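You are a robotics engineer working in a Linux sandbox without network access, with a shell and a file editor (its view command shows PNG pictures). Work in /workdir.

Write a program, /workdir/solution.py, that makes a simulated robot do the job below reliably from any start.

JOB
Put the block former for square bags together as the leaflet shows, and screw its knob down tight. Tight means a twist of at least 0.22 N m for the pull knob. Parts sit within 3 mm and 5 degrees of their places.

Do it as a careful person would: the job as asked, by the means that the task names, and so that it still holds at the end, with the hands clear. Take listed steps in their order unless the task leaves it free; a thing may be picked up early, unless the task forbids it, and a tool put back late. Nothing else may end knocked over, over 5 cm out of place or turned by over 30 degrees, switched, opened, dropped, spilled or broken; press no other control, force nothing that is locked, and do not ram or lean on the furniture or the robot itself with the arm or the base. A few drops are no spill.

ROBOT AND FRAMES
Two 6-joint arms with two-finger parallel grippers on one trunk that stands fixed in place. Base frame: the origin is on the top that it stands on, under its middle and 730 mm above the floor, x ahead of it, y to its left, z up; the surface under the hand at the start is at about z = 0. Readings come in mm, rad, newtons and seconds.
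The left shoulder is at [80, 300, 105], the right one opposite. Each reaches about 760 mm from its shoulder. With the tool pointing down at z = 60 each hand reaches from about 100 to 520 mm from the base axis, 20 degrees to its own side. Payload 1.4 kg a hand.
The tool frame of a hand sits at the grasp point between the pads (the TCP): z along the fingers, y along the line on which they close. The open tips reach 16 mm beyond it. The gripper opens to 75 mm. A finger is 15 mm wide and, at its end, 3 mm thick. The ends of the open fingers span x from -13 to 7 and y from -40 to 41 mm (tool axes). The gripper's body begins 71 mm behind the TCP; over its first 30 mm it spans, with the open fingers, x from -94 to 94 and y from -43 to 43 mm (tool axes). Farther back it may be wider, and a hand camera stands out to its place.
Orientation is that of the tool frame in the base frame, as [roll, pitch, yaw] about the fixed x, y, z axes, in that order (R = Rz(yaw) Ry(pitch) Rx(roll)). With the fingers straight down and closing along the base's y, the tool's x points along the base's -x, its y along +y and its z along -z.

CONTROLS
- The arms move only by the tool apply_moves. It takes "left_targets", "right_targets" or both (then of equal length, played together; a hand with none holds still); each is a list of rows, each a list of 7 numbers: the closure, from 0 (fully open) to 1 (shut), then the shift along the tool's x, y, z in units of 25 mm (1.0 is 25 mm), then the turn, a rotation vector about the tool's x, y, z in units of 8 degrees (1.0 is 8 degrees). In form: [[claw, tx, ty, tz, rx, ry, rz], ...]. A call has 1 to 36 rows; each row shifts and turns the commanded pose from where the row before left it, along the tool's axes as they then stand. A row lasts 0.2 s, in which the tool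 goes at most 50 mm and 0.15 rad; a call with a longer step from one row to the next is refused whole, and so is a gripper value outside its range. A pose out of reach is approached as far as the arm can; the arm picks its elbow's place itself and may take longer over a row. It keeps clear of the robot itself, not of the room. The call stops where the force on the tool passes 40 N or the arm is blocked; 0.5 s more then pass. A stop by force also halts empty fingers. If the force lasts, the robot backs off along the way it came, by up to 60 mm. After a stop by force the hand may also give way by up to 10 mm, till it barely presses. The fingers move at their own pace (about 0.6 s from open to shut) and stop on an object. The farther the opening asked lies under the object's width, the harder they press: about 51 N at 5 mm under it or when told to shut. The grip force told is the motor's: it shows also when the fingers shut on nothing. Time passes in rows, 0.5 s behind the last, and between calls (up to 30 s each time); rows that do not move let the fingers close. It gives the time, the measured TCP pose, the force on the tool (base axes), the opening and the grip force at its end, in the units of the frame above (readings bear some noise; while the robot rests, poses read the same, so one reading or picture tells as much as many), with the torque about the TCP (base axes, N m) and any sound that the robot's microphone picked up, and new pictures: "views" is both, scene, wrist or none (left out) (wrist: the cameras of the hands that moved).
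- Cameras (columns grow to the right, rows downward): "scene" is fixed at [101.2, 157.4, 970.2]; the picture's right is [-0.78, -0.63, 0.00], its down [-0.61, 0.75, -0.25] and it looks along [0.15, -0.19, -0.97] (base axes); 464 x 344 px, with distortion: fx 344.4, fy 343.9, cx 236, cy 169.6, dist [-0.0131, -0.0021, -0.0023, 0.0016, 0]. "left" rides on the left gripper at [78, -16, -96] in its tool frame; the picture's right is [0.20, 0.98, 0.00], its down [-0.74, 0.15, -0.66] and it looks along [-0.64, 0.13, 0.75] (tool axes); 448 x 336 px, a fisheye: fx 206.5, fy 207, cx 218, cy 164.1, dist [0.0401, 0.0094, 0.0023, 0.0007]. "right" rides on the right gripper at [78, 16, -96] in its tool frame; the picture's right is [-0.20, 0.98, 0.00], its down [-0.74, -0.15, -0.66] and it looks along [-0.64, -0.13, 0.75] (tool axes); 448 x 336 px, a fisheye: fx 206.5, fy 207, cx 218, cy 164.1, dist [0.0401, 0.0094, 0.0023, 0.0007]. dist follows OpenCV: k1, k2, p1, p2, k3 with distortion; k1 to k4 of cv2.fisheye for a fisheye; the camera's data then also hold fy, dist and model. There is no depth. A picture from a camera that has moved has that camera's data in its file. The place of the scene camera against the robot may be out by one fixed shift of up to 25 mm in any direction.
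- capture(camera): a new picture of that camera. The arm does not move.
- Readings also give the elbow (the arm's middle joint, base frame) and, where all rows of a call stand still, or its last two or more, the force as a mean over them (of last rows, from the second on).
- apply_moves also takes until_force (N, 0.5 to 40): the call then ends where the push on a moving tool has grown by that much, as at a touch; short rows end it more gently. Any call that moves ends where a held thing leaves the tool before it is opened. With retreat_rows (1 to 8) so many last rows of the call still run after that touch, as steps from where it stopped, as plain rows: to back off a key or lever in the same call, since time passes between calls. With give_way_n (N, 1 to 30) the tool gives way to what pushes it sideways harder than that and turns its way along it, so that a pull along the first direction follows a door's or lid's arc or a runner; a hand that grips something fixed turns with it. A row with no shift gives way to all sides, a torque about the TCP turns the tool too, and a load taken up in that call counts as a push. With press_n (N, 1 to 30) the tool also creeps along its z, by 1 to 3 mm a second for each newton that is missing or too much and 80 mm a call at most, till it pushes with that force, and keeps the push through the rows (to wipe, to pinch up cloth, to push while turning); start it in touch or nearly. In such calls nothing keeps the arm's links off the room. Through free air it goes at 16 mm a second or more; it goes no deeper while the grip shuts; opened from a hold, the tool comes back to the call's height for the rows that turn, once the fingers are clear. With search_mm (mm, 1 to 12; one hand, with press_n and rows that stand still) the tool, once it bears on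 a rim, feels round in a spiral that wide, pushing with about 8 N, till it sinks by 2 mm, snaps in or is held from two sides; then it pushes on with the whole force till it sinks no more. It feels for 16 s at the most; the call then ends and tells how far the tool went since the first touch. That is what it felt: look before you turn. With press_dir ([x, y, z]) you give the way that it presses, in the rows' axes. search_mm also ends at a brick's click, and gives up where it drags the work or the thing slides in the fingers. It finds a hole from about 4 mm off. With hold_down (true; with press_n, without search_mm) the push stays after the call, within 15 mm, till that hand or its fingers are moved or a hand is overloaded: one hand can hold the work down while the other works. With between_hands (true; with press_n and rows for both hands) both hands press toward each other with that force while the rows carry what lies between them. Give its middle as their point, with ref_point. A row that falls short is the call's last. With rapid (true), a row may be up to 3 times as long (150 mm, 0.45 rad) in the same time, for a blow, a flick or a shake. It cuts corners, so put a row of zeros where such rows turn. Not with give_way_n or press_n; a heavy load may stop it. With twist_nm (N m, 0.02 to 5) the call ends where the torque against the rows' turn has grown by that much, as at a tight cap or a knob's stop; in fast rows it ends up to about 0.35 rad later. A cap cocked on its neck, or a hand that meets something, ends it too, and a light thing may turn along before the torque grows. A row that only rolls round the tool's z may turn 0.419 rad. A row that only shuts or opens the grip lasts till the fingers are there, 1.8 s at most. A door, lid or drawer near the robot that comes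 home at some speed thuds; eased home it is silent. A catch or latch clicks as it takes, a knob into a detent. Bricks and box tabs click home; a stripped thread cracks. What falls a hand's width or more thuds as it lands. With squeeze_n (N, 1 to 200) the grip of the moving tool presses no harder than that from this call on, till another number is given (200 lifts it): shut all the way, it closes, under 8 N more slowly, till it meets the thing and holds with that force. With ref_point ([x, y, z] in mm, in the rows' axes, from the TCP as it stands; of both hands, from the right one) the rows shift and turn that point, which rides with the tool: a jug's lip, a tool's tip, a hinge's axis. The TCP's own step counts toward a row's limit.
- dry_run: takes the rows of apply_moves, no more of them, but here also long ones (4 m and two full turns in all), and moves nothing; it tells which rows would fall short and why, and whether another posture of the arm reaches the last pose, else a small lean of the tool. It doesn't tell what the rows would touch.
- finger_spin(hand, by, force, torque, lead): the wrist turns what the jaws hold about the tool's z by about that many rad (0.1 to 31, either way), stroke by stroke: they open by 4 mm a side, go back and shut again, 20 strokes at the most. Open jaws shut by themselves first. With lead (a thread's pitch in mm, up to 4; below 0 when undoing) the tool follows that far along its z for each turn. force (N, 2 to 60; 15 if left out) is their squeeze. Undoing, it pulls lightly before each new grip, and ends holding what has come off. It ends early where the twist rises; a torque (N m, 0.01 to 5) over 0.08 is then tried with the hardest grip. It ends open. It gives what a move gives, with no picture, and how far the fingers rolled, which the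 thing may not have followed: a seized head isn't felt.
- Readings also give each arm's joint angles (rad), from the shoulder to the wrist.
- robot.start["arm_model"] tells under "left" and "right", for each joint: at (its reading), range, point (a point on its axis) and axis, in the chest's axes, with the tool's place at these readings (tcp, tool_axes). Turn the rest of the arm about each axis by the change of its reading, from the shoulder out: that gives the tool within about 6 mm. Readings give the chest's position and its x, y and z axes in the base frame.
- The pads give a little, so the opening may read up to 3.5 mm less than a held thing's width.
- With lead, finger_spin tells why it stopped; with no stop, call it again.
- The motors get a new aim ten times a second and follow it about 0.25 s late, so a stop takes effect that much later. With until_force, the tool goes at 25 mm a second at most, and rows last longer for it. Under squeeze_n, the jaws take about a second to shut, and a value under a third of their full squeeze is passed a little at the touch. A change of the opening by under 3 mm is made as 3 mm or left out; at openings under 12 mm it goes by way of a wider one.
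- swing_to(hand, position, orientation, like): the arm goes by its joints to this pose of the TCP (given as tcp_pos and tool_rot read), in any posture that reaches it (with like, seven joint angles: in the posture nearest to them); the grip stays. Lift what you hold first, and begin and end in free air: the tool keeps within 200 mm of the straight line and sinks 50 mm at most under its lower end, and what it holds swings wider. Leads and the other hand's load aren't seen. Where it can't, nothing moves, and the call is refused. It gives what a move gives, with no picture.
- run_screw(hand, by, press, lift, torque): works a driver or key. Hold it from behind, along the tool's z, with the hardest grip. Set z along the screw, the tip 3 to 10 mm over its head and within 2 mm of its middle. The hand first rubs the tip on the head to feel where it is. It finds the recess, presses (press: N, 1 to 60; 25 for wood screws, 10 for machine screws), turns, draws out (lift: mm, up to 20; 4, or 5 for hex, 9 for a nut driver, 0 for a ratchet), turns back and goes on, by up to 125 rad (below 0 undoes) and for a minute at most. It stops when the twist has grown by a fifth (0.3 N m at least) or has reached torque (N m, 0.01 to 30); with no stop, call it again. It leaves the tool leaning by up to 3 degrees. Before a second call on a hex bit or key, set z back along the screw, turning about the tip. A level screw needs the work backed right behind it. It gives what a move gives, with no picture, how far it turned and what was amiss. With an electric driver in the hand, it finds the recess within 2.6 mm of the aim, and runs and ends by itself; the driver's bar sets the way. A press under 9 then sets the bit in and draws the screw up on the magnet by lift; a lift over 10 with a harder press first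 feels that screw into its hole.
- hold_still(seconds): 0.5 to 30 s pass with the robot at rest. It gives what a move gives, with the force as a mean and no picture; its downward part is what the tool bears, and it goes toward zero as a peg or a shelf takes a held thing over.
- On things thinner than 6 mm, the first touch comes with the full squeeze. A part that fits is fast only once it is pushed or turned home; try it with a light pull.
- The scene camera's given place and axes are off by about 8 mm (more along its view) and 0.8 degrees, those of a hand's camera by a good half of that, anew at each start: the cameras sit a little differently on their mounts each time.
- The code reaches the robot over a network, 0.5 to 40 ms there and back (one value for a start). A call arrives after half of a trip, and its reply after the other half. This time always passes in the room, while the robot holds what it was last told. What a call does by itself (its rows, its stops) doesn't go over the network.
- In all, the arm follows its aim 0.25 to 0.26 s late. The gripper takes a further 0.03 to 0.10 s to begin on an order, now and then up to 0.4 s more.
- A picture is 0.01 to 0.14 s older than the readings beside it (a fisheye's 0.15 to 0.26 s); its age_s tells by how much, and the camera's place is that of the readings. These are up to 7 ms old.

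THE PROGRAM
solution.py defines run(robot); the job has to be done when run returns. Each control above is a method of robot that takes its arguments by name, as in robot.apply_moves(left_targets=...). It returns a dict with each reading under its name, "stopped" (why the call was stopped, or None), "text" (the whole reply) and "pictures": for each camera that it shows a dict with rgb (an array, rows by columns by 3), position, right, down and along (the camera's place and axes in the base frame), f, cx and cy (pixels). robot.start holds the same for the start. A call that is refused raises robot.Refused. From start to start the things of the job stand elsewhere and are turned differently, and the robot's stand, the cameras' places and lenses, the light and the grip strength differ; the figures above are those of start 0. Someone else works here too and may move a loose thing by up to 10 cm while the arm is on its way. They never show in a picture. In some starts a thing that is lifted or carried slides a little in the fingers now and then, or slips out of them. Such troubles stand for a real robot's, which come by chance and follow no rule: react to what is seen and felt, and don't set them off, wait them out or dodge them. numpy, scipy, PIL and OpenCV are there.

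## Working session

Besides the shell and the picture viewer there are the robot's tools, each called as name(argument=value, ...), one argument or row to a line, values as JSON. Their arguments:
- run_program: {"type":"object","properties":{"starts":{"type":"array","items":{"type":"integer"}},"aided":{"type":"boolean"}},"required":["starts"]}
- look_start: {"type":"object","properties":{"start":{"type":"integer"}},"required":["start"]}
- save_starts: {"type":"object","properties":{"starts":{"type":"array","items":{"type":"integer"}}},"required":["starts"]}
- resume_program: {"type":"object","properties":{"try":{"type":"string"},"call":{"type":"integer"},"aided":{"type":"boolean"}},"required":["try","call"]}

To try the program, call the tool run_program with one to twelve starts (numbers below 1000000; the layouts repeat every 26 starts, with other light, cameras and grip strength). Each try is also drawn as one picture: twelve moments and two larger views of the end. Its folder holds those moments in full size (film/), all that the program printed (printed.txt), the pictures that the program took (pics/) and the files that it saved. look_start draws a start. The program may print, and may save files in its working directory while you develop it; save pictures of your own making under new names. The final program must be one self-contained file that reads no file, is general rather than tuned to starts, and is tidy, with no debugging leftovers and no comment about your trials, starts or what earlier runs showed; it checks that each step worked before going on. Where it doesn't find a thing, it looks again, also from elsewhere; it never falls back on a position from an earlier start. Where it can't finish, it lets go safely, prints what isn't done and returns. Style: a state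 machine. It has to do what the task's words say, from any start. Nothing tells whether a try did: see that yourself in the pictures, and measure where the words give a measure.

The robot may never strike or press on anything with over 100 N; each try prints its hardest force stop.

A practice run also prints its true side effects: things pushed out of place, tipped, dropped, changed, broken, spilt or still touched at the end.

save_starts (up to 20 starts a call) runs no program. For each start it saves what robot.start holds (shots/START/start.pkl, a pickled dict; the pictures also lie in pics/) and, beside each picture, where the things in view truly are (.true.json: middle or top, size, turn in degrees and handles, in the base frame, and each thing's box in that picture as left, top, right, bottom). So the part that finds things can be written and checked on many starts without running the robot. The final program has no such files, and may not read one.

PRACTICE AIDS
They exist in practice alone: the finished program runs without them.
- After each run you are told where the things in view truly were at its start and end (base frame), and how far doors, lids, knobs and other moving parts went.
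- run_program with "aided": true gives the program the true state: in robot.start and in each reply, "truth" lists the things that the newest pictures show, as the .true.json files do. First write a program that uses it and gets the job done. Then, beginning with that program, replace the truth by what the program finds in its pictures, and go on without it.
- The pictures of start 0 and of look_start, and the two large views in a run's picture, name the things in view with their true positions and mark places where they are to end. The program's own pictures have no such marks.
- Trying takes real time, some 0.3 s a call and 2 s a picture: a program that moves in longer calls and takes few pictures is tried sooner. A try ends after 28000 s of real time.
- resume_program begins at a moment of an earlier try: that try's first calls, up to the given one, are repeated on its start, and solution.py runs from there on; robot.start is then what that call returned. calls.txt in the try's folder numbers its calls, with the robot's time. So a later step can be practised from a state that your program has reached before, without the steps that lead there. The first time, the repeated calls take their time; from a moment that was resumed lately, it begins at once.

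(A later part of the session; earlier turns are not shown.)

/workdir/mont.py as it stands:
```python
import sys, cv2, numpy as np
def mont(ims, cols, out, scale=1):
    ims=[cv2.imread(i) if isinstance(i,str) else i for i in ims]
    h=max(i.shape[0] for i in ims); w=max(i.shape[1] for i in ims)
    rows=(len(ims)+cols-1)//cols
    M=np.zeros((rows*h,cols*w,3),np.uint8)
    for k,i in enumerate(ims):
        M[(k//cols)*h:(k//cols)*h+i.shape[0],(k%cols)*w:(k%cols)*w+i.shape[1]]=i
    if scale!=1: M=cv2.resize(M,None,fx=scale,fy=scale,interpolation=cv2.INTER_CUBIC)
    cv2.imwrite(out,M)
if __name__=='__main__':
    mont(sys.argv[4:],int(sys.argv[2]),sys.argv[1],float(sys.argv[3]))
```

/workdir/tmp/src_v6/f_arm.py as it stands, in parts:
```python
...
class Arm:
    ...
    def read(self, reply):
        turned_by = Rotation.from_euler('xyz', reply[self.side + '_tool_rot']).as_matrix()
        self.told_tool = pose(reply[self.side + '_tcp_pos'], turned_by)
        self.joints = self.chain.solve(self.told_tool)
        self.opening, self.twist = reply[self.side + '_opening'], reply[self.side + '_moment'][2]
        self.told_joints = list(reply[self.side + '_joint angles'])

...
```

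View /workdir/tmp/m332.png

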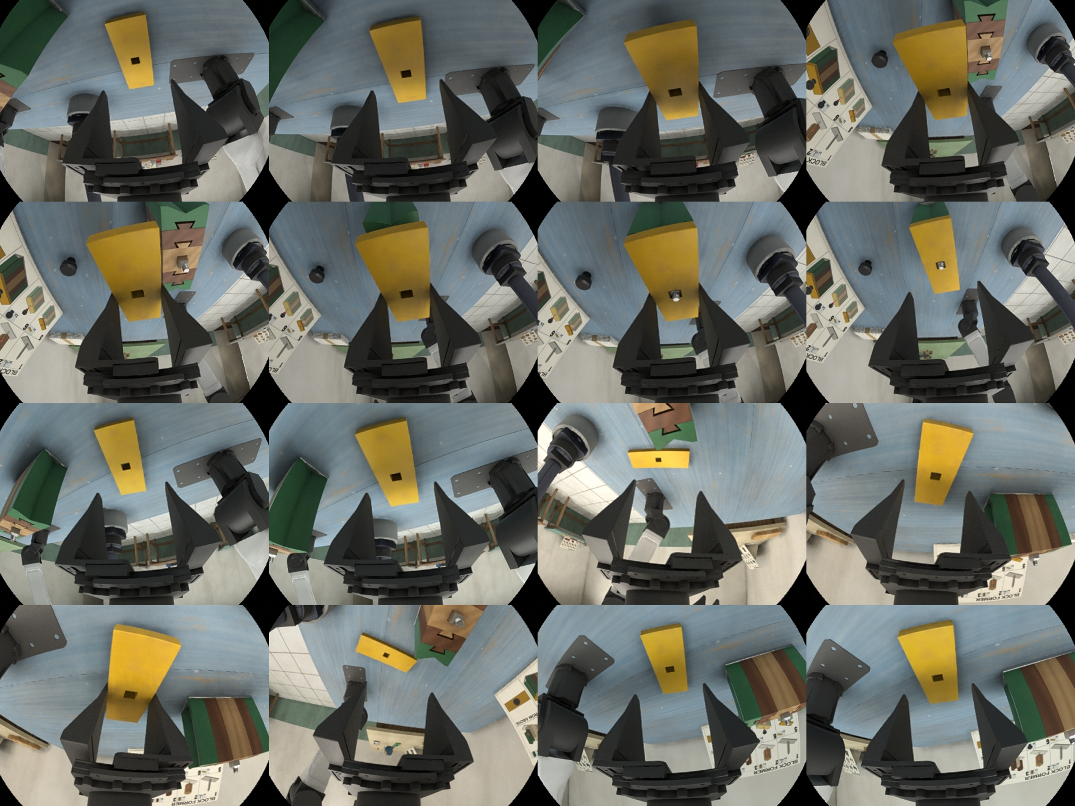

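run_program(
  starts=[337,712,338,339,340,341,342,343,344,345,346,347],
)

```text
start 337: the program ran to its end; ended at 1009 s after 605 calls; force stops 0; side effects: none; picture: runs/067_start337/film.png
truly, at the start (base frame, mm): former sole middle [383.0, -16.0, 63.0], turned -166.0 degrees; core block middle [655.0, 75.0, 50.0], turned -142.0 degrees; filler block middle [385.0, 170.0, 50.0], turned 33.0 degrees; gusset block middle [484.0, -149.0, 50.0], turned -69.0 degrees; filler block middle [260.0, -122.0, 50.0], turned 89.0 degrees; gusset block middle [117.0, -81.0, 50.0], turned -176.0 degrees; cover plate middle [245.0, 86.0, 6.0], turned 3.0 degrees; pull knob middle [455.0, 140.0, 18.0], turned 154.0 degrees; leaflet middle [480.0, -334.0, 133.0], turned -177.0 degrees
truly, at the end (base frame, mm): former sole middle [279.0, 44.0, 63.0], turned 86.0 degrees; core block middle [279.0, 44.0, 56.0], turned 86.0 degrees; filler block middle [277.0, 9.0, 56.0], turned -93.0 degrees; gusset block middle [276.0, -12.0, 56.0], turned -93.0 degrees; filler block middle [281.0, 79.0, 56.0], turned 87.0 degrees; gusset block middle [283.0, 100.0, 56.0], turned 87.0 degrees; cover plate middle [279.0, 44.0, 112.0], turned -94.0 degrees; pull knob middle [279.0, 44.0, 135.0], turned 9.0 degrees; leaflet middle [480.0, -334.0, 133.0], turned -177.0 degrees
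the left hand takes the cover to a free spot
the left hand takes the cover to a free spot
the left hand takes the sole to its seat
the left hand takes the core to a free spot
the left hand takes the core to its seat
the left hand takes the filler to its seat
the left hand takes the filler to its seat
the right hand takes the gusset to a free spot
the left hand takes the gusset to its seat
the left hand takes the gusset to a free spot
the left hand takes the gusset to its seat
the left hand takes the cover to its seat
the left hand takes the knob to its seat
The former is put together, and its knob is tight with 0.45 N m.

start 712: the program ran to its end; ended at 998 s after 556 calls; force stops 0; side effects: none; picture: runs/067_start712/film.png
truly, at the start (base frame, mm): former sole middle [253.0, 30.0, 63.0], turned 70.0 degrees; core block middle [190.0, 113.0, 50.0], turned -149.0 degrees; filler block middle [456.0, 280.0, 50.0], turned 11.0 degrees; gusset block middle [104.0, -82.0, 50.0], turned 155.0 degrees; filler block middle [161.0, -125.0, 50.0], turned -6.0 degrees; gusset block middle [45.0, 137.0, 50.0], turned 1.0 degrees; cover plate middle [337.0, -119.0, 6.0], turned -160.0 degrees; pull knob middle [216.0, 384.0, 18.0], turned -173.0 degrees; leaflet middle [462.0, -261.0, 133.0], turned -134.0 degrees
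truly, at the end (base frame, mm): former sole middle [274.0, 17.0, 63.0], turned 70.0 degrees; core block middle [275.0, 17.0, 56.0], turned -110.0 degrees; filler block middle [264.0, -16.0, 56.0], turned -110.0 degrees; gusset block middle [295.0, 71.0, 56.0], turned 71.0 degrees; filler block middle [288.0, 51.0, 56.0], turned 70.0 degrees; gusset block middle [257.0, -36.0, 56.0], turned -110.0 degrees; cover plate middle [275.0, 17.0, 112.0], turned -110.0 degrees; pull knob middle [274.0, 17.0, 135.0], turned -12.0 degrees; leaflet middle [462.0, -261.0, 133.0], turned -134.0 degrees
the left hand takes the sole to its seat
the left hand takes the core to its seat
the left hand takes the filler to its seat
the right hand takes the filler to its seat
the right hand takes the gusset to its seat
the left hand takes the gusset to a free spot
the left hand takes the gusset to its seat
the right hand takes the cover to its seat
the left hand takes the knob to its seat
The former is put together, and its knob is tight with 0.47 N m.

start 338: the program ran to its end; ended at 918 s after 516 calls; force stops 0; side effects: none; picture: runs/067_start338/film.png
truly, at the start (base frame, mm): former sole middle [186.0, -58.0, 63.0], turned -83.0 degrees; core block middle [280.0, -177.0, 50.0], turned 150.0 degrees; filler block middle [274.0, 230.0, 50.0], turned 112.0 degrees; gusset block middle [350.0, 202.0, 50.0], turned -175.0 degrees; filler block middle [291.0, -5.0, 50.0], turned 29.0 degrees; gusset block middle [366.0, -283.0, 50.0], turned -76.0 degrees; cover plate middle [475.0, -171.0, 6.0], turned -176.0 degrees; pull knob middle [493.0, 184.0, 18.0], turned 100.0 degrees; banded white bag stack middle [660.0, 510.0, 19.0], turned 2.0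 degrees; leaflet middle [661.0, -37.0, 133.0], turned -89.0 degrees
truly, at the end (base frame, mm): former sole middle [169.0, 23.0, 63.0], turned -95.0 degrees; core block middle [168.0, 23.0, 56.0], turned -94.0 degrees; filler block middle [170.0, 58.0, 56.0], turned 86.0 degrees; gusset block middle [172.0, 79.0, 56.0], turned 86.0 degrees; filler block middle [165.0, -12.0, 56.0], turned -94.0 degrees; gusset block middle [164.0, -33.0, 56.0], turned -95.0 degrees; cover plate middle [169.0, 22.0, 112.0], turned -94.0 degrees; pull knob middle [169.0, 23.0, 135.0], turned -50.0 degrees
the left hand takes the sole to its seat
the right hand takes the core to its seat
the left hand takes the filler to its seat
the left hand takes the filler to its seat
the left hand takes the gusset to its seat
the right hand takes the gusset to its seat
the right hand takes the cover to its seat
the left hand takes the knob to its seat
The former is put together, and its knob is tight with 0.53 N m.

start 339: the program ran to its end; ended at 1010 s after 585 calls; force stops 0; side effects: none; picture: runs/067_start339/film.png
truly, at the start (base frame, mm): former sole middle [173.0, 105.0, 63.0], turned 174.0 degrees; core block middle [401.0, 120.0, 50.0], turned 24.0 degrees; filler block middle [403.0, 223.0, 50.0], turned 172.0 degrees; gusset block middle [279.0, -47.0, 50.0], turned 28.0 degrees; filler block middle [319.0, -398.0, 50.0], turned 147.0 degrees; gusset block middle [477.0, -175.0, 50.0], turned -38.0 degrees; cover plate middle [140.0, -147.0, 6.0], turned 70.0 degrees; pull knob middle [174.0, 189.0, 18.0], turned 37.0 degrees; banded white bag stack middle [660.0, 510.0, 19.0], turned 2.0 degrees; leaflet middle [649.0, -30.0, 133.0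], turned -91.0 degrees
truly, at the end (base frame, mm): former sole middle [149.0, 45.0, 63.0], turned 87.0 degrees; core block middle [149.0, 45.0, 56.0], turned -93.0 degrees; filler block middle [151.0, 81.0, 56.0], turned 88.0 degrees; gusset block middle [146.0, -11.0, 56.0], turned -93.0 degrees; filler block middle [147.0, 10.0, 56.0], turned -93.0 degrees; gusset block middle [151.0, 102.0, 56.0], turned 88.0 degrees; cover plate middle [149.0, 45.0, 112.0], turned -93.0 degrees; pull knob middle [149.0, 45.0, 135.0], turned 159.0 degrees
the left hand takes the sole to its seat
the left hand takes the core to its seat
the left hand takes the filler to its seat
the right hand takes the filler to its seat
the right hand takes the gusset to its seat
the left hand takes the gusset to its seat
the left hand takes the cover to a free spot
grasp: the left arm stopped: out of reach
the left hand takes the cover to a free spot
the right hand takes the cover to its seat
the left hand takes the knob to its seat
The former is put together, and its knob is tight with 0.54 N m.

start 340: the program ran to its end; ended at 1160 s after 643 calls; force stops 0; side effects: none; picture: runs/067_start340/film.png
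truly, at the start (base frame, mm): former sole middle [191.0, 156.0, 63.0], turned -27.0 degrees; core block middle [384.0, 253.0, 50.0], turned 25.0 degrees; filler block middle [411.0, 116.0, 50.0], turned 104.0 degrees; gusset block middle [247.0, 298.0, 50.0], turned -151.0 degrees; filler block middle [228.0, -114.0, 50.0], turned -30.0 degrees; gusset block middle [260.0, -285.0, 50.0], turned -116.0 degrees; cover plate middle [359.0, -178.0, 6.0], turned 63.0 degrees; pull knob middle [473.0, 289.0, 18.0], turned 164.0 degrees; leaflet middle [650.0, 63.0, 133.0], turned -84.0 degrees; banded white bag stack middle [660.0, 610.0, 19.0], turned 2.0 degrees
truly, at the end (base frame, mm): former sole middle [289.0, 52.0, 63.0], turned -87.0 degrees; core block middle [289.0, 53.0, 56.0], turned -87.0 degrees; filler block middle [286.0, 88.0, 56.0], turned 94.0 degrees; gusset block middle [285.0, 109.0, 56.0], turned 93.0 degrees; filler block middle [290.0, 18.0, 56.0], turned -87.0 degrees; gusset block middle [290.0, -3.0, 56.0], turned -87.0 degrees; cover plate middle [289.0, 53.0, 112.0], turned 93.0 degrees; pull knob middle [289.0, 52.0, 135.0], turned 50.0 degrees
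the left hand takes the sole to its seat
the left hand takes the core to its seat
the left hand takes the filler to its seat
the left hand takes the filler to its seat
bring: the left arm stopped: stopped in row 6 (left hand): the held thing left the tool; the commanded pose is now the measured one
the filler has slipped out of the hand
the left hand takes the filler to a free spot
the right hand takes the filler to its seat
the left hand takes the gusset to its seat
the right hand takes the gusset to its seat
the right hand takes the cover to its seat
the left hand takes the knob to its seat
The former is put together, and its knob is tight with 0.45 N m.

start 341: the program ran to its end; ended at 984 s after 563 calls; force stops 0; side effects: none; picture: runs/067_start341/film.png
truly, at the start (base frame, mm): former sole middle [254.0, 3.0, 63.0], turned -18.0 degrees; core block middle [398.0, -4.0, 50.0], turned -68.0 degrees; filler block middle [342.0, 177.0, 50.0], turned -178.0 degrees; gusset block middle [132.0, 117.0, 50.0], turned 110.0 degrees; filler block middle [465.0, -77.0, 50.0], turned -86.0 degrees; gusset block middle [118.0, -27.0, 50.0], turned 120.0 degrees; cover plate middle [357.0, -166.0, 6.0], turned 167.0 degrees; pull knob middle [363.0, 88.0, 18.0], turned 10.0 degrees; leaflet middle [637.0, 156.0, 133.0], turned -94.0 degrees; banded white bag stack middle [660.0, 610.0, 19.0], turned 2.0 degrees
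truly, at the end (base frame, mm): former sole middle [251.0, 4.0, 63.0], turned -75.0 degrees; core block middle [251.0, 4.0, 56.0], turned -76.0 degrees; filler block middle [242.0, 38.0, 56.0], turned 104.0 degrees; gusset block middle [237.0, 59.0, 56.0], turned 104.0 degrees; filler block middle [260.0, -30.0, 56.0], turned -76.0 degrees; gusset block middle [265.0, -50.0, 56.0], turned -76.0 degrees; cover plate middle [251.0, 3.0, 112.0], turned -75.0 degrees; pull knob middle [251.0, 4.0, 135.0], turned 38.0 degrees
the left hand takes the sole to its seat
the left hand takes the core to its seat
the left hand takes the filler to its seat
the right hand takes the filler to its seat
the right hand takes the gusset to its seat
the right hand takes the gusset to a free spot
the left hand takes the gusset to its seat
the right hand takes the cover to its seat
the left hand takes the knob to its seat
The former is put together, and its knob is tight with 0.44 N m.

start 342: the program ran to its end; ended at 1066 s after 592 calls; force stops 0; side effects: none; picture: runs/067_start342/film.png
truly, at the start (base frame, mm): former sole middle [307.0, -340.0, 63.0], turned -62.0 degrees; core block middle [557.0, -250.0, 50.0], turned 105.0 degrees; filler block middle [308.0, -59.0, 50.0], turned -49.0 degrees; gusset block middle [279.0, 73.0, 50.0], turned -15.0 degrees; filler block middle [568.0, -370.0, 50.0], turned -119.0 degrees; gusset block middle [371.0, -480.0, 50.0], turned -103.0 degrees; cover plate middle [344.0, -180.0, 6.0], turned -34.0 degrees; pull knob middle [175.0, -6.0, 18.0], turned -175.0 degrees; banded white bag stack middle [247.0, 474.0, 19.0], turned 47.0 degrees; leaflet middle [617.0, 82.0, 133.0], turned -43.0 degrees
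truly, at the end (base frame, mm): former sole middle [177.0, 29.0, 63.0], turned 81.0 degrees; core block middle [177.0, 29.0, 56.0], turned 81.0 degrees; filler block middle [183.0, 65.0, 56.0], turned 81.0 degrees; gusset block middle [168.0, -26.0, 56.0], turned -99.0 degrees; filler block middle [171.0, -5.0, 56.0], turned -99.0 degrees; gusset block middle [186.0, 85.0, 56.0], turned 81.0 degrees; cover plate middle [177.0, 29.0, 112.0], turned 81.0 degrees; pull knob middle [177.0, 29.0, 135.0], turned -157.0 degrees; banded white bag stack middle [247.0, 474.0, 19.0], turned 47.0 degrees
the left hand takes the knob to a free spot
the right hand takes the sole to its seat
the right hand takes the core to a free spot
the left hand takes the core to its seat
the right hand takes the filler to its seat
the right hand takes the filler to its seat
the right hand takes the gusset to its seat
the left hand takes the gusset to its seat
the right hand takes the cover to its seat
the right hand takes the knob to its seat
The former is put together, and its knob is tight with 0.51 N m.

start 343: the program ran to its end; ended at 1340 s after 703 calls; force stops 0; side effects: none; picture: runs/067_start343/film.png
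truly, at the start (base frame, mm): former sole middle [394.0, 232.0, 63.0], turned 166.0 degrees; core block middle [512.0, 483.0, 50.0], turned -18.0 degrees; filler block middle [397.0, 457.0, 50.0], turned -154.0 degrees; gusset block middle [309.0, 93.0, 50.0], turned -106.0 degrees; filler block middle [13.0, 136.0, 50.0], turned -71.0 degrees; gusset block middle [215.0, 1.0, 50.0], turned 39.0 degrees; cover plate middle [190.0, 214.0, 6.0], turned 16.0 degrees; pull knob middle [535.0, 240.0, 18.0], turned -104.0 degrees; leaflet middle [538.0, -15.0, 133.0], turned -141.0 degrees
truly, at the end (base frame, mm): former sole middle [233.0, -19.0, 63.0], turned 120.0 degrees; filler block middle [216.0, 11.0, 56.0], turned 120.0 degrees; gusset block middle [205.0, 30.0, 56.0], turned 120.0 degrees; cover plate middle [234.0, -19.0, 112.0], turned -60.0 degrees; pull knob middle [233.0, -19.0, 135.0], turned 96.0 degrees
the left hand takes the gusset to a free spot
the left hand takes the sole to its seat
the left hand takes the core to its seat
the left hand takes the filler to its seat
the left hand takes the filler to a free spot
the left hand takes the filler to its seat
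the left hand takes the gusset to its seat
bring: the gusset is not seen in the hand
the left hand takes the gusset to its seat
the left hand takes the gusset to its seat
the left hand takes the cover to its seat
the left hand takes the knob to its seat
The former is put together, and its knob is tight with 0.47 N m.

start 344: the program ran to its end; ended at 1104 s after 629 calls; force stops 0; side effects: none; picture: runs/067_start344/film.png
truly, at the start (base frame, mm): former sole middle [276.0, 100.0, 63.0], turned -83.0 degrees; core block middle [219.0, 271.0, 50.0], turned 22.0 degrees; filler block middle [478.0, 319.0, 50.0], turned -157.0 degrees; gusset block middle [380.0, 10.0, 50.0], turned 9.0 degrees; filler block middle [291.0, -207.0, 50.0], turned -86.0 degrees; gusset block middle [361.0, -324.0, 50.0], turned -7.0 degrees; cover plate middle [180.0, -85.0, 6.0], turned -131.0 degrees; pull knob middle [204.0, 92.0, 18.0], turned -8.0 degrees; banded white bag stack middle [660.0, 510.0, 19.0], turned 2.0 degrees; leaflet middle [653.0, -20.0, 133.0], turned -89.0 degrees
truly, at the end (base frame, mm): former sole middle [221.0, -48.0, 63.0], turned -85.0 degrees; core block middle [221.0, -48.0, 56.0], turned -86.0 degrees; gusset block middle [225.0, -104.0, 56.0], turned -85.0 degrees; filler block middle [223.0, -83.0, 56.0], turned -86.0 degrees; cover plate middle [220.0, -48.0, 112.0], turned -85.0 degrees; pull knob middle [221.0, -48.0, 135.0], turned -99.0 degrees
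the right hand takes the cover to a free spot
the left hand takes the sole to its seat
the left hand takes the core to its seat
the left hand takes the filler to its seat
the right hand takes the filler to its seat
the right hand takes the gusset to its seat
the left hand takes the gusset to its seat
align: a pose is out of reach for the left arm
the right hand takes the gusset to its seat
the right hand takes the cover to its seat
bring: the right arm stopped: stopped in row 11 (right hand): the held thing left the tool; the commanded pose is now the measured one
the cover has slipped out of the hand
the right hand takes the cover to its seat
grasp: the right arm stopped: stopped in row 1 (right hand): the held thing left the tool; the commanded pose is now the measured one
the cover has slipped out of the hand
the right hand takes the cover to its seat
the right hand takes the knob to its seat
The former is put together, and its knob is tight with 0.49 N m.

start 345: the program ran to its end; ended at 912 s after 529 calls; force stops 0; side effects: none; picture: runs/067_start345/film.png
truly, at the start (base frame, mm): former sole middle [468.0, -24.0, 63.0], turned -80.0 degrees; core block middle [208.0, 310.0, 50.0], turned 36.0 degrees; filler block middle [278.0, 200.0, 50.0], turned -82.0 degrees; gusset block middle [331.0, -170.0, 50.0], turned 162.0 degrees; filler block middle [297.0, -75.0, 50.0], turned 6.0 degrees; gusset block middle [167.0, -16.0, 50.0], turned 28.0 degrees; cover plate middle [236.0, -224.0, 6.0], turned 64.0 degrees; pull knob middle [350.0, 60.0, 18.0], turned 111.0 degrees; banded white bag stack middle [660.0, 510.0, 19.0], turned 2.0 degrees; leaflet middle [636.0, -9.0, 133.0], turned -88.0 degrees
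truly, at the end (base frame, mm): former sole middle [228.0, 78.0, 63.0], turned -64.0 degrees; core block middle [228.0, 78.0, 56.0], turned -64.0 degrees; filler block middle [212.0, 110.0, 56.0], turned 116.0 degrees; gusset block middle [253.0, 28.0, 56.0], turned -64.0 degrees; filler block middle [244.0, 47.0, 56.0], turned -64.0 degrees; gusset block middle [203.0, 128.0, 56.0], turned 116.0 degrees; cover plate middle [228.0, 78.0, 112.0], turned 116.0 degrees; pull knob middle [228.0, 78.0, 135.0], turned 70.0 degrees
the right hand takes the sole to its seat
the left hand takes the core to its seat
the left hand takes the filler to its seat
the left hand takes the filler to a free spot
the left hand takes the filler to its seat
the left hand takes the gusset to its seat
the right hand takes the gusset to its seat
the right hand takes the cover to its seat
the left hand takes the knob to its seat
The former is put together, and its knob is tight with 0.46 N m.

start 346: the program ran to its end; ended at 1105 s after 619 calls; force stops 0; side effects: none; picture: runs/067_start346/film.png
truly, at the start (base frame, mm): former sole middle [311.0, 169.0, 63.0], turned 148.0 degrees; core block middle [74.0, 123.0, 50.0], turned -160.0 degrees; filler block middle [405.0, -31.0, 50.0], turned -62.0 degrees; gusset block middle [414.0, 219.0, 50.0], turned -179.0 degrees; filler block middle [266.0, -17.0, 50.0], turned -141.0 degrees; gusset block middle [224.0, -322.0, 50.0], turned 55.0 degrees; cover plate middle [228.0, -205.0, 6.0], turned 19.0 degrees; pull knob middle [478.0, 91.0, 18.0], turned 22.0 degrees; banded white bag stack middle [660.0, 510.0, 19.0], turned 2.0 degrees; leaflet middle [646.0, -29.0, 133.0], turned -91.0 degrees
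truly, at the end (base frame, mm): former sole middle [180.0, -25.0, 63.0], turned 80.0 degrees; core block middle [180.0, -25.0, 56.0], turned -99.0 degrees; filler block middle [175.0, -60.0, 56.0], turned -99.0 degrees; gusset block middle [188.0, 30.0, 56.0], turned 81.0 degrees; filler block middle [185.0, 10.0, 56.0], turned 81.0 degrees; gusset block middle [172.0, -81.0, 56.0], turned -99.0 degrees; cover plate middle [180.0, -25.0, 112.0], turned 80.0 degrees; pull knob middle [180.0, -25.0, 135.0], turned -124.0 degrees
the left hand takes the sole to its seat
the left hand takes the core to its seat
bring: the left arm stopped: stopped in row 3 (left hand): the held thing left the tool; the commanded pose is now the measured one
the core has slipped out of the hand
the left hand takes the core to its seat
the left hand takes the filler to its seat
the left hand takes the filler to its seat
the left hand takes the gusset to its seat
the right hand takes the gusset to a free spot
the left hand takes the gusset to its seat
the right hand takes the cover to its seat
the left hand takes the knob to its seat
the left hand takes the knob to its seat
The former is put together, and its knob is tight with 0.44 N m.

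start 347: the program ran to its end; ended at 945 s after 530 calls; force stops 0; side effects: none; picture: runs/067_start347/film.png
truly, at the start (base frame, mm): former sole middle [225.0, -62.0, 63.0], turned -135.0 degrees; core block middle [484.0, -51.0, 50.0], turned 151.0 degrees; filler block middle [467.0, 209.0, 50.0], turned 36.0 degrees; gusset block middle [170.0, -210.0, 50.0], turned 179.0 degrees; filler block middle [276.0, -182.0, 50.0], turned -83.0 degrees; gusset block middle [321.0, -369.0, 50.0], turned 93.0 degrees; cover plate middle [391.0, -184.0, 6.0], turned -55.0 degrees; pull knob middle [381.0, 38.0, 18.0], turned 141.0 degrees; leaflet middle [652.0, -202.0, 133.0], turned -95.0 degrees; banded white bag stack middle [660.0, 410.0, 19.0], turned 2.0 degrees
truly, at the end (base frame, mm): former sole middle [198.0, 3.0, 63.0], turned -108.0 degrees; core block middle [198.0, 3.0, 56.0], turned 72.0 degrees; filler block middle [209.0, 38.0, 56.0], turned 72.0 degrees; gusset block middle [181.0, -50.0, 56.0], turned -108.0 degrees; filler block middle [187.0, -30.0, 56.0], turned -108.0 degrees; gusset block middle [215.0, 59.0, 56.0], turned 72.0 degrees; cover plate middle [197.0, 3.0, 112.0], turned 73.0 degrees; pull knob middle [198.0, 3.0, 135.0], turned 77.0 degrees
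the left hand takes the sole to its seat
the left hand takes the core to its seat
the right hand takes the filler to its seat
the left hand takes the filler to a free spot
the left hand takes the filler to its seat
the right hand takes the gusset to its seat
the right hand takes the gusset to its seat
the right hand takes the cover to its seat
the right hand takes the knob to its seat
The former is put together, and its knob is tight with 0.51 N m.
```

```bash
cd /workdir; python3 - <<'EOF'
import re
src=open('tmp/chk.py').read()
new='''337 279,44,86 c279,44,56,86 f277,9,56,-93 g276,-12,56,-93 f281,79,56,87 g283,100,56,87 v279,44,112,-94 k279,44,135,0
712 274,17,70 c275,17,56,-110 f264,-16,56,-110 g295,71,56,71 f288,51,56,70 g257,-36,56,-110 v275,17,112,-110 k274,17,135,0
338 169,23,-95 c168,23,56,-94 f170,58,56,86 g172,79,56,86 f165,-12,56,-94 g164,-33,56,-95 v169,22,112,-94 k169,23,135,0
339 149,45,87 c149,45,56,-93 f151,81,56,88 g146,-11,56,-93 f147,10,56,-93 g151,102,56,88 v149,45,112,-93 k149,45,135,0
340 289,52,-87 c289,53,56,-87 f286,88,56,94 g285,109,56,93 f290,18,56,-87 g290,-3,56,-87 v289,53,112,93 k289,52,135,0
341 251,4,-75 c251,4,56,-76 f242,38,56,104 g237,59,56,104 f260,-30,56,-76 g265,-50,56,-76 v251,3,112,-75 k251,4,135,0
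342 177,29,81 c177,29,56,81 f183,65,56,81 g168,-26,56,-99 f171,-5,56,-99 g186,85,56,81 v177,29,112,81 k177,29,135,0
343 233,-19,120 f216,11,56,120 g205,30,56,120 v234,-19,112,-60 k233,-19,135,0
344 221,-48,-85 c221,-48,56,-86 g225,-104,56,-85 f223,-83,56,-86 v220,-48,112,-85 k221,-48,135,0
345 228,78,-64 c228,78,56,-64 f212,110,56,116 g253,28,56,-64 f244,47,56,-64 g203,128,56,116 v228,78,112,116 k228,78,135,0
346 180,-25,80 c180,-25,56,-99 f175,-60,56,-99 g188,30,56,81 f185,10,56,81 g172,-81,56,-99 v180,-25,112,80 k180,-25,135,0
347 198,3,-108 c198,3,56,72 f209,38,56,72 g181,-50,56,-108 f187,-30,56,-108 g215,59,56,72 v197,3,112,73 k198,3,135,0'''
exec(re.sub(r"D='''.*?'''",lambda m:"D='''"+new+"'''",src,flags=re.S))
EOF
echo; sel(){ ls runs/067_start$1/pics/*.png | awk -F/ -v a=$2 -v b=$3 '{n=$NF+0; if (n>=a && n<=b) print}'; }
sel 343 280 600 | wc -l; sel 344 280 540 | wc -l
python3 mont.py tmp/m343.png 6 0.48 $(sel 343 280 600 | awk 'NR%2==1' | head -36)
python3 mont.py tmp/m344.png 6 0.48 $(sel 344 290 540 | awk 'NR%2==1' | head -30)
```

```text
337 7 1.0 mm 1 deg | 712 7 2.3 mm 1 deg | 338 7 2.1 mm 1 deg | 339 7 1.1 mm 1 deg | 340 7 2.4 mm 1 deg | 341 7 1.0 mm 1 deg | 342 7 1.2 mm 0 deg | 343 4 1.1 mm 0 deg | 344 5 1.2 mm 1 deg | 345 7 1.0 mm 0 deg | 346 7 1.9 mm 1 deg | 347 7 2.3 mm 1 deg | 
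52
48
```

View /workdir/tmp/m343.png

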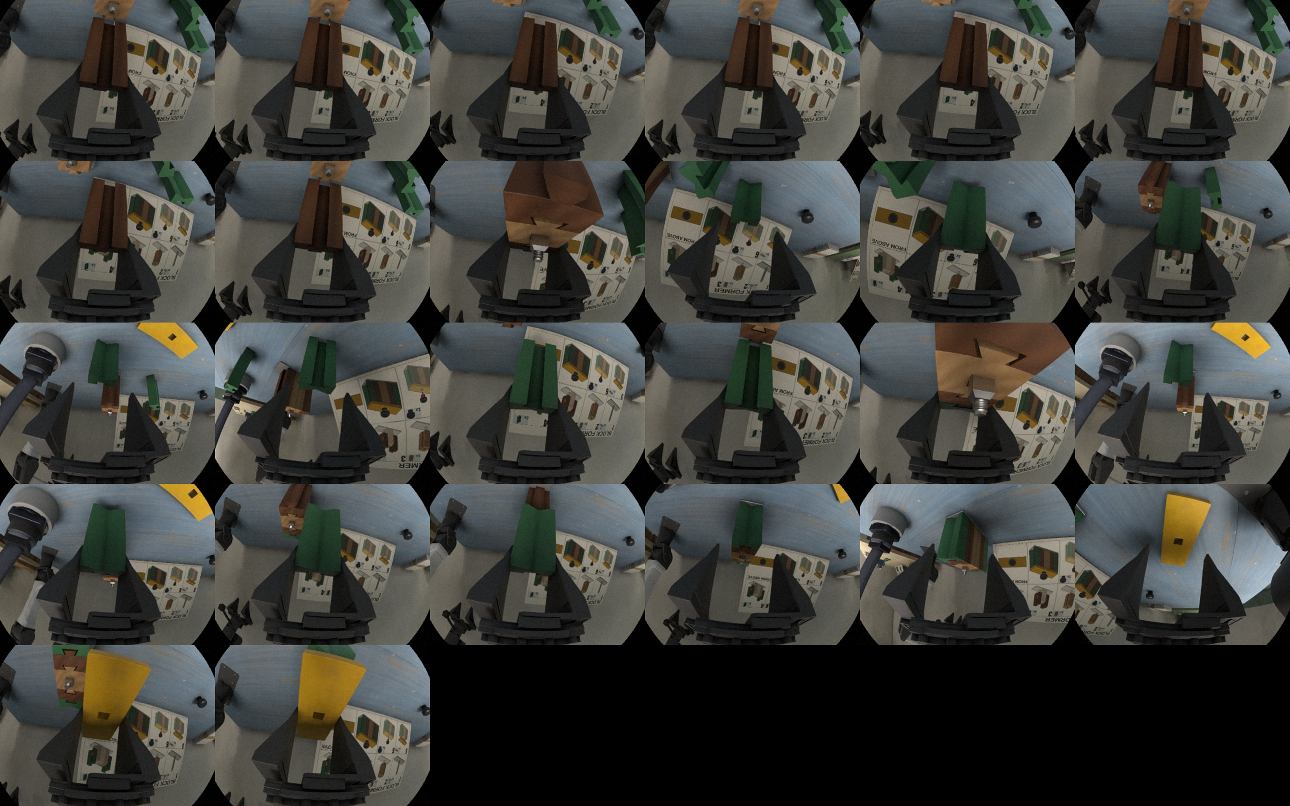

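View /workdir/tmp/m344.png

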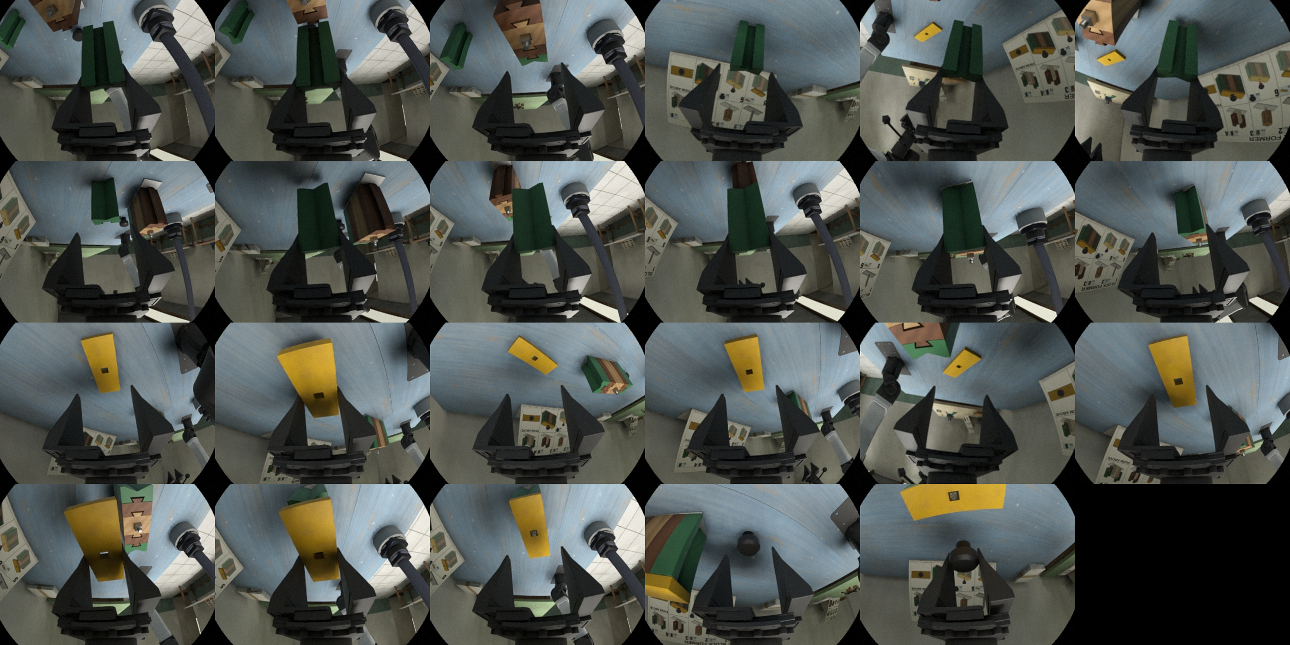

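```bash
cd /workdir; sel(){ ls runs/067_start$1/pics/*.png | awk -F/ -v a=$2 -v b=$3 '{n=$NF+0; if (n>=a && n<=b) print}'; }
python3 mont.py tmp/m340.png 6 0.48 $(sel 340 205 330 | awk 'NR%2==1' | head -12) $(sel 346 105 200 | awk 'NR%2==1' | head -6) $(sel 346 445 540 | head -12); cmp solution.py tmp/solution_v6.py && cmp solution.py runs/067_start347/solution.py && echo same; grep -h "tight with" runs/06[567]_*/printed.txt | awk '{print $(NF-2)}' | sort | sed -n '1p;$p'; grep -c "slipped out" runs/06[567]_*/printed.txt | grep -v ":0"
```

```text
same
0.43
0.54
runs/065_start323/printed.txt:2
runs/066_start333/printed.txt:1
runs/067_start340/printed.txt:1
runs/067_start344/printed.txt:2
runs/067_start346/printed.txt:1
```

View /workdir/tmp/m340.png

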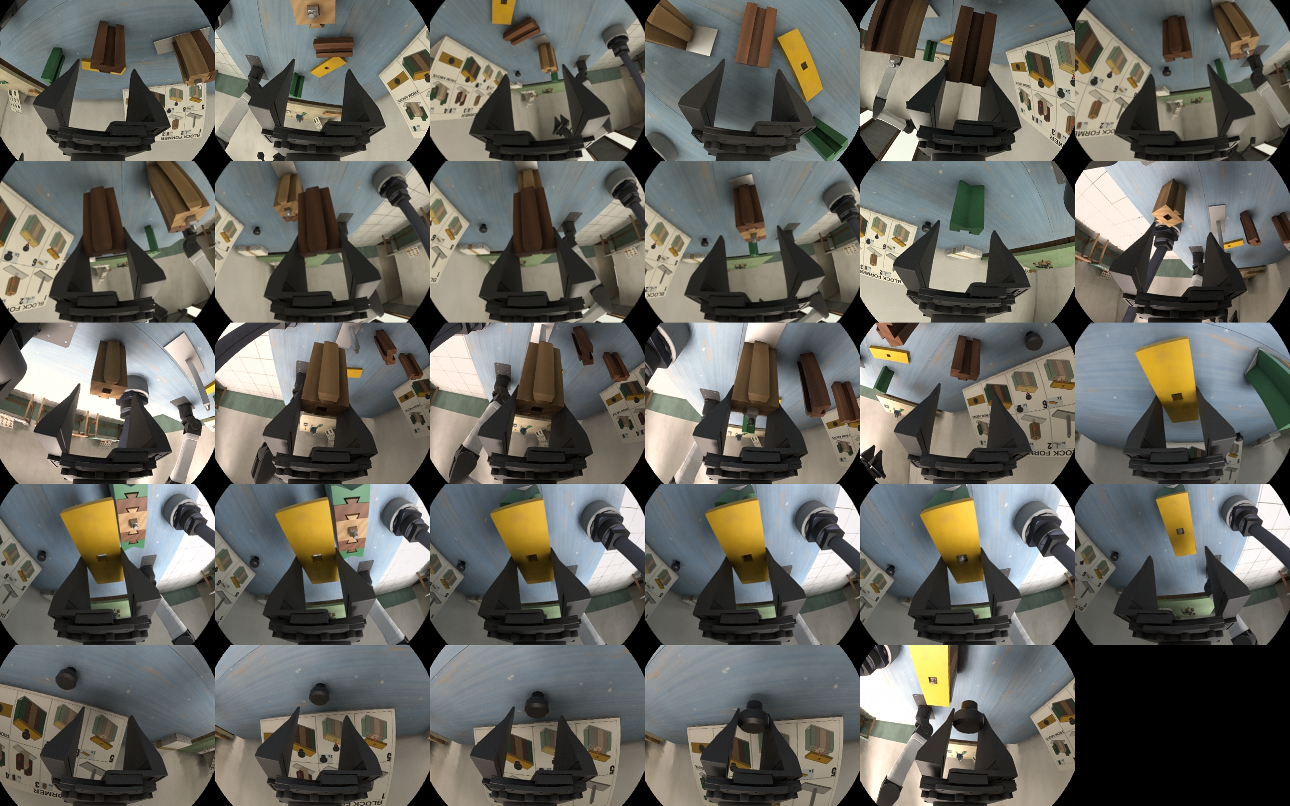

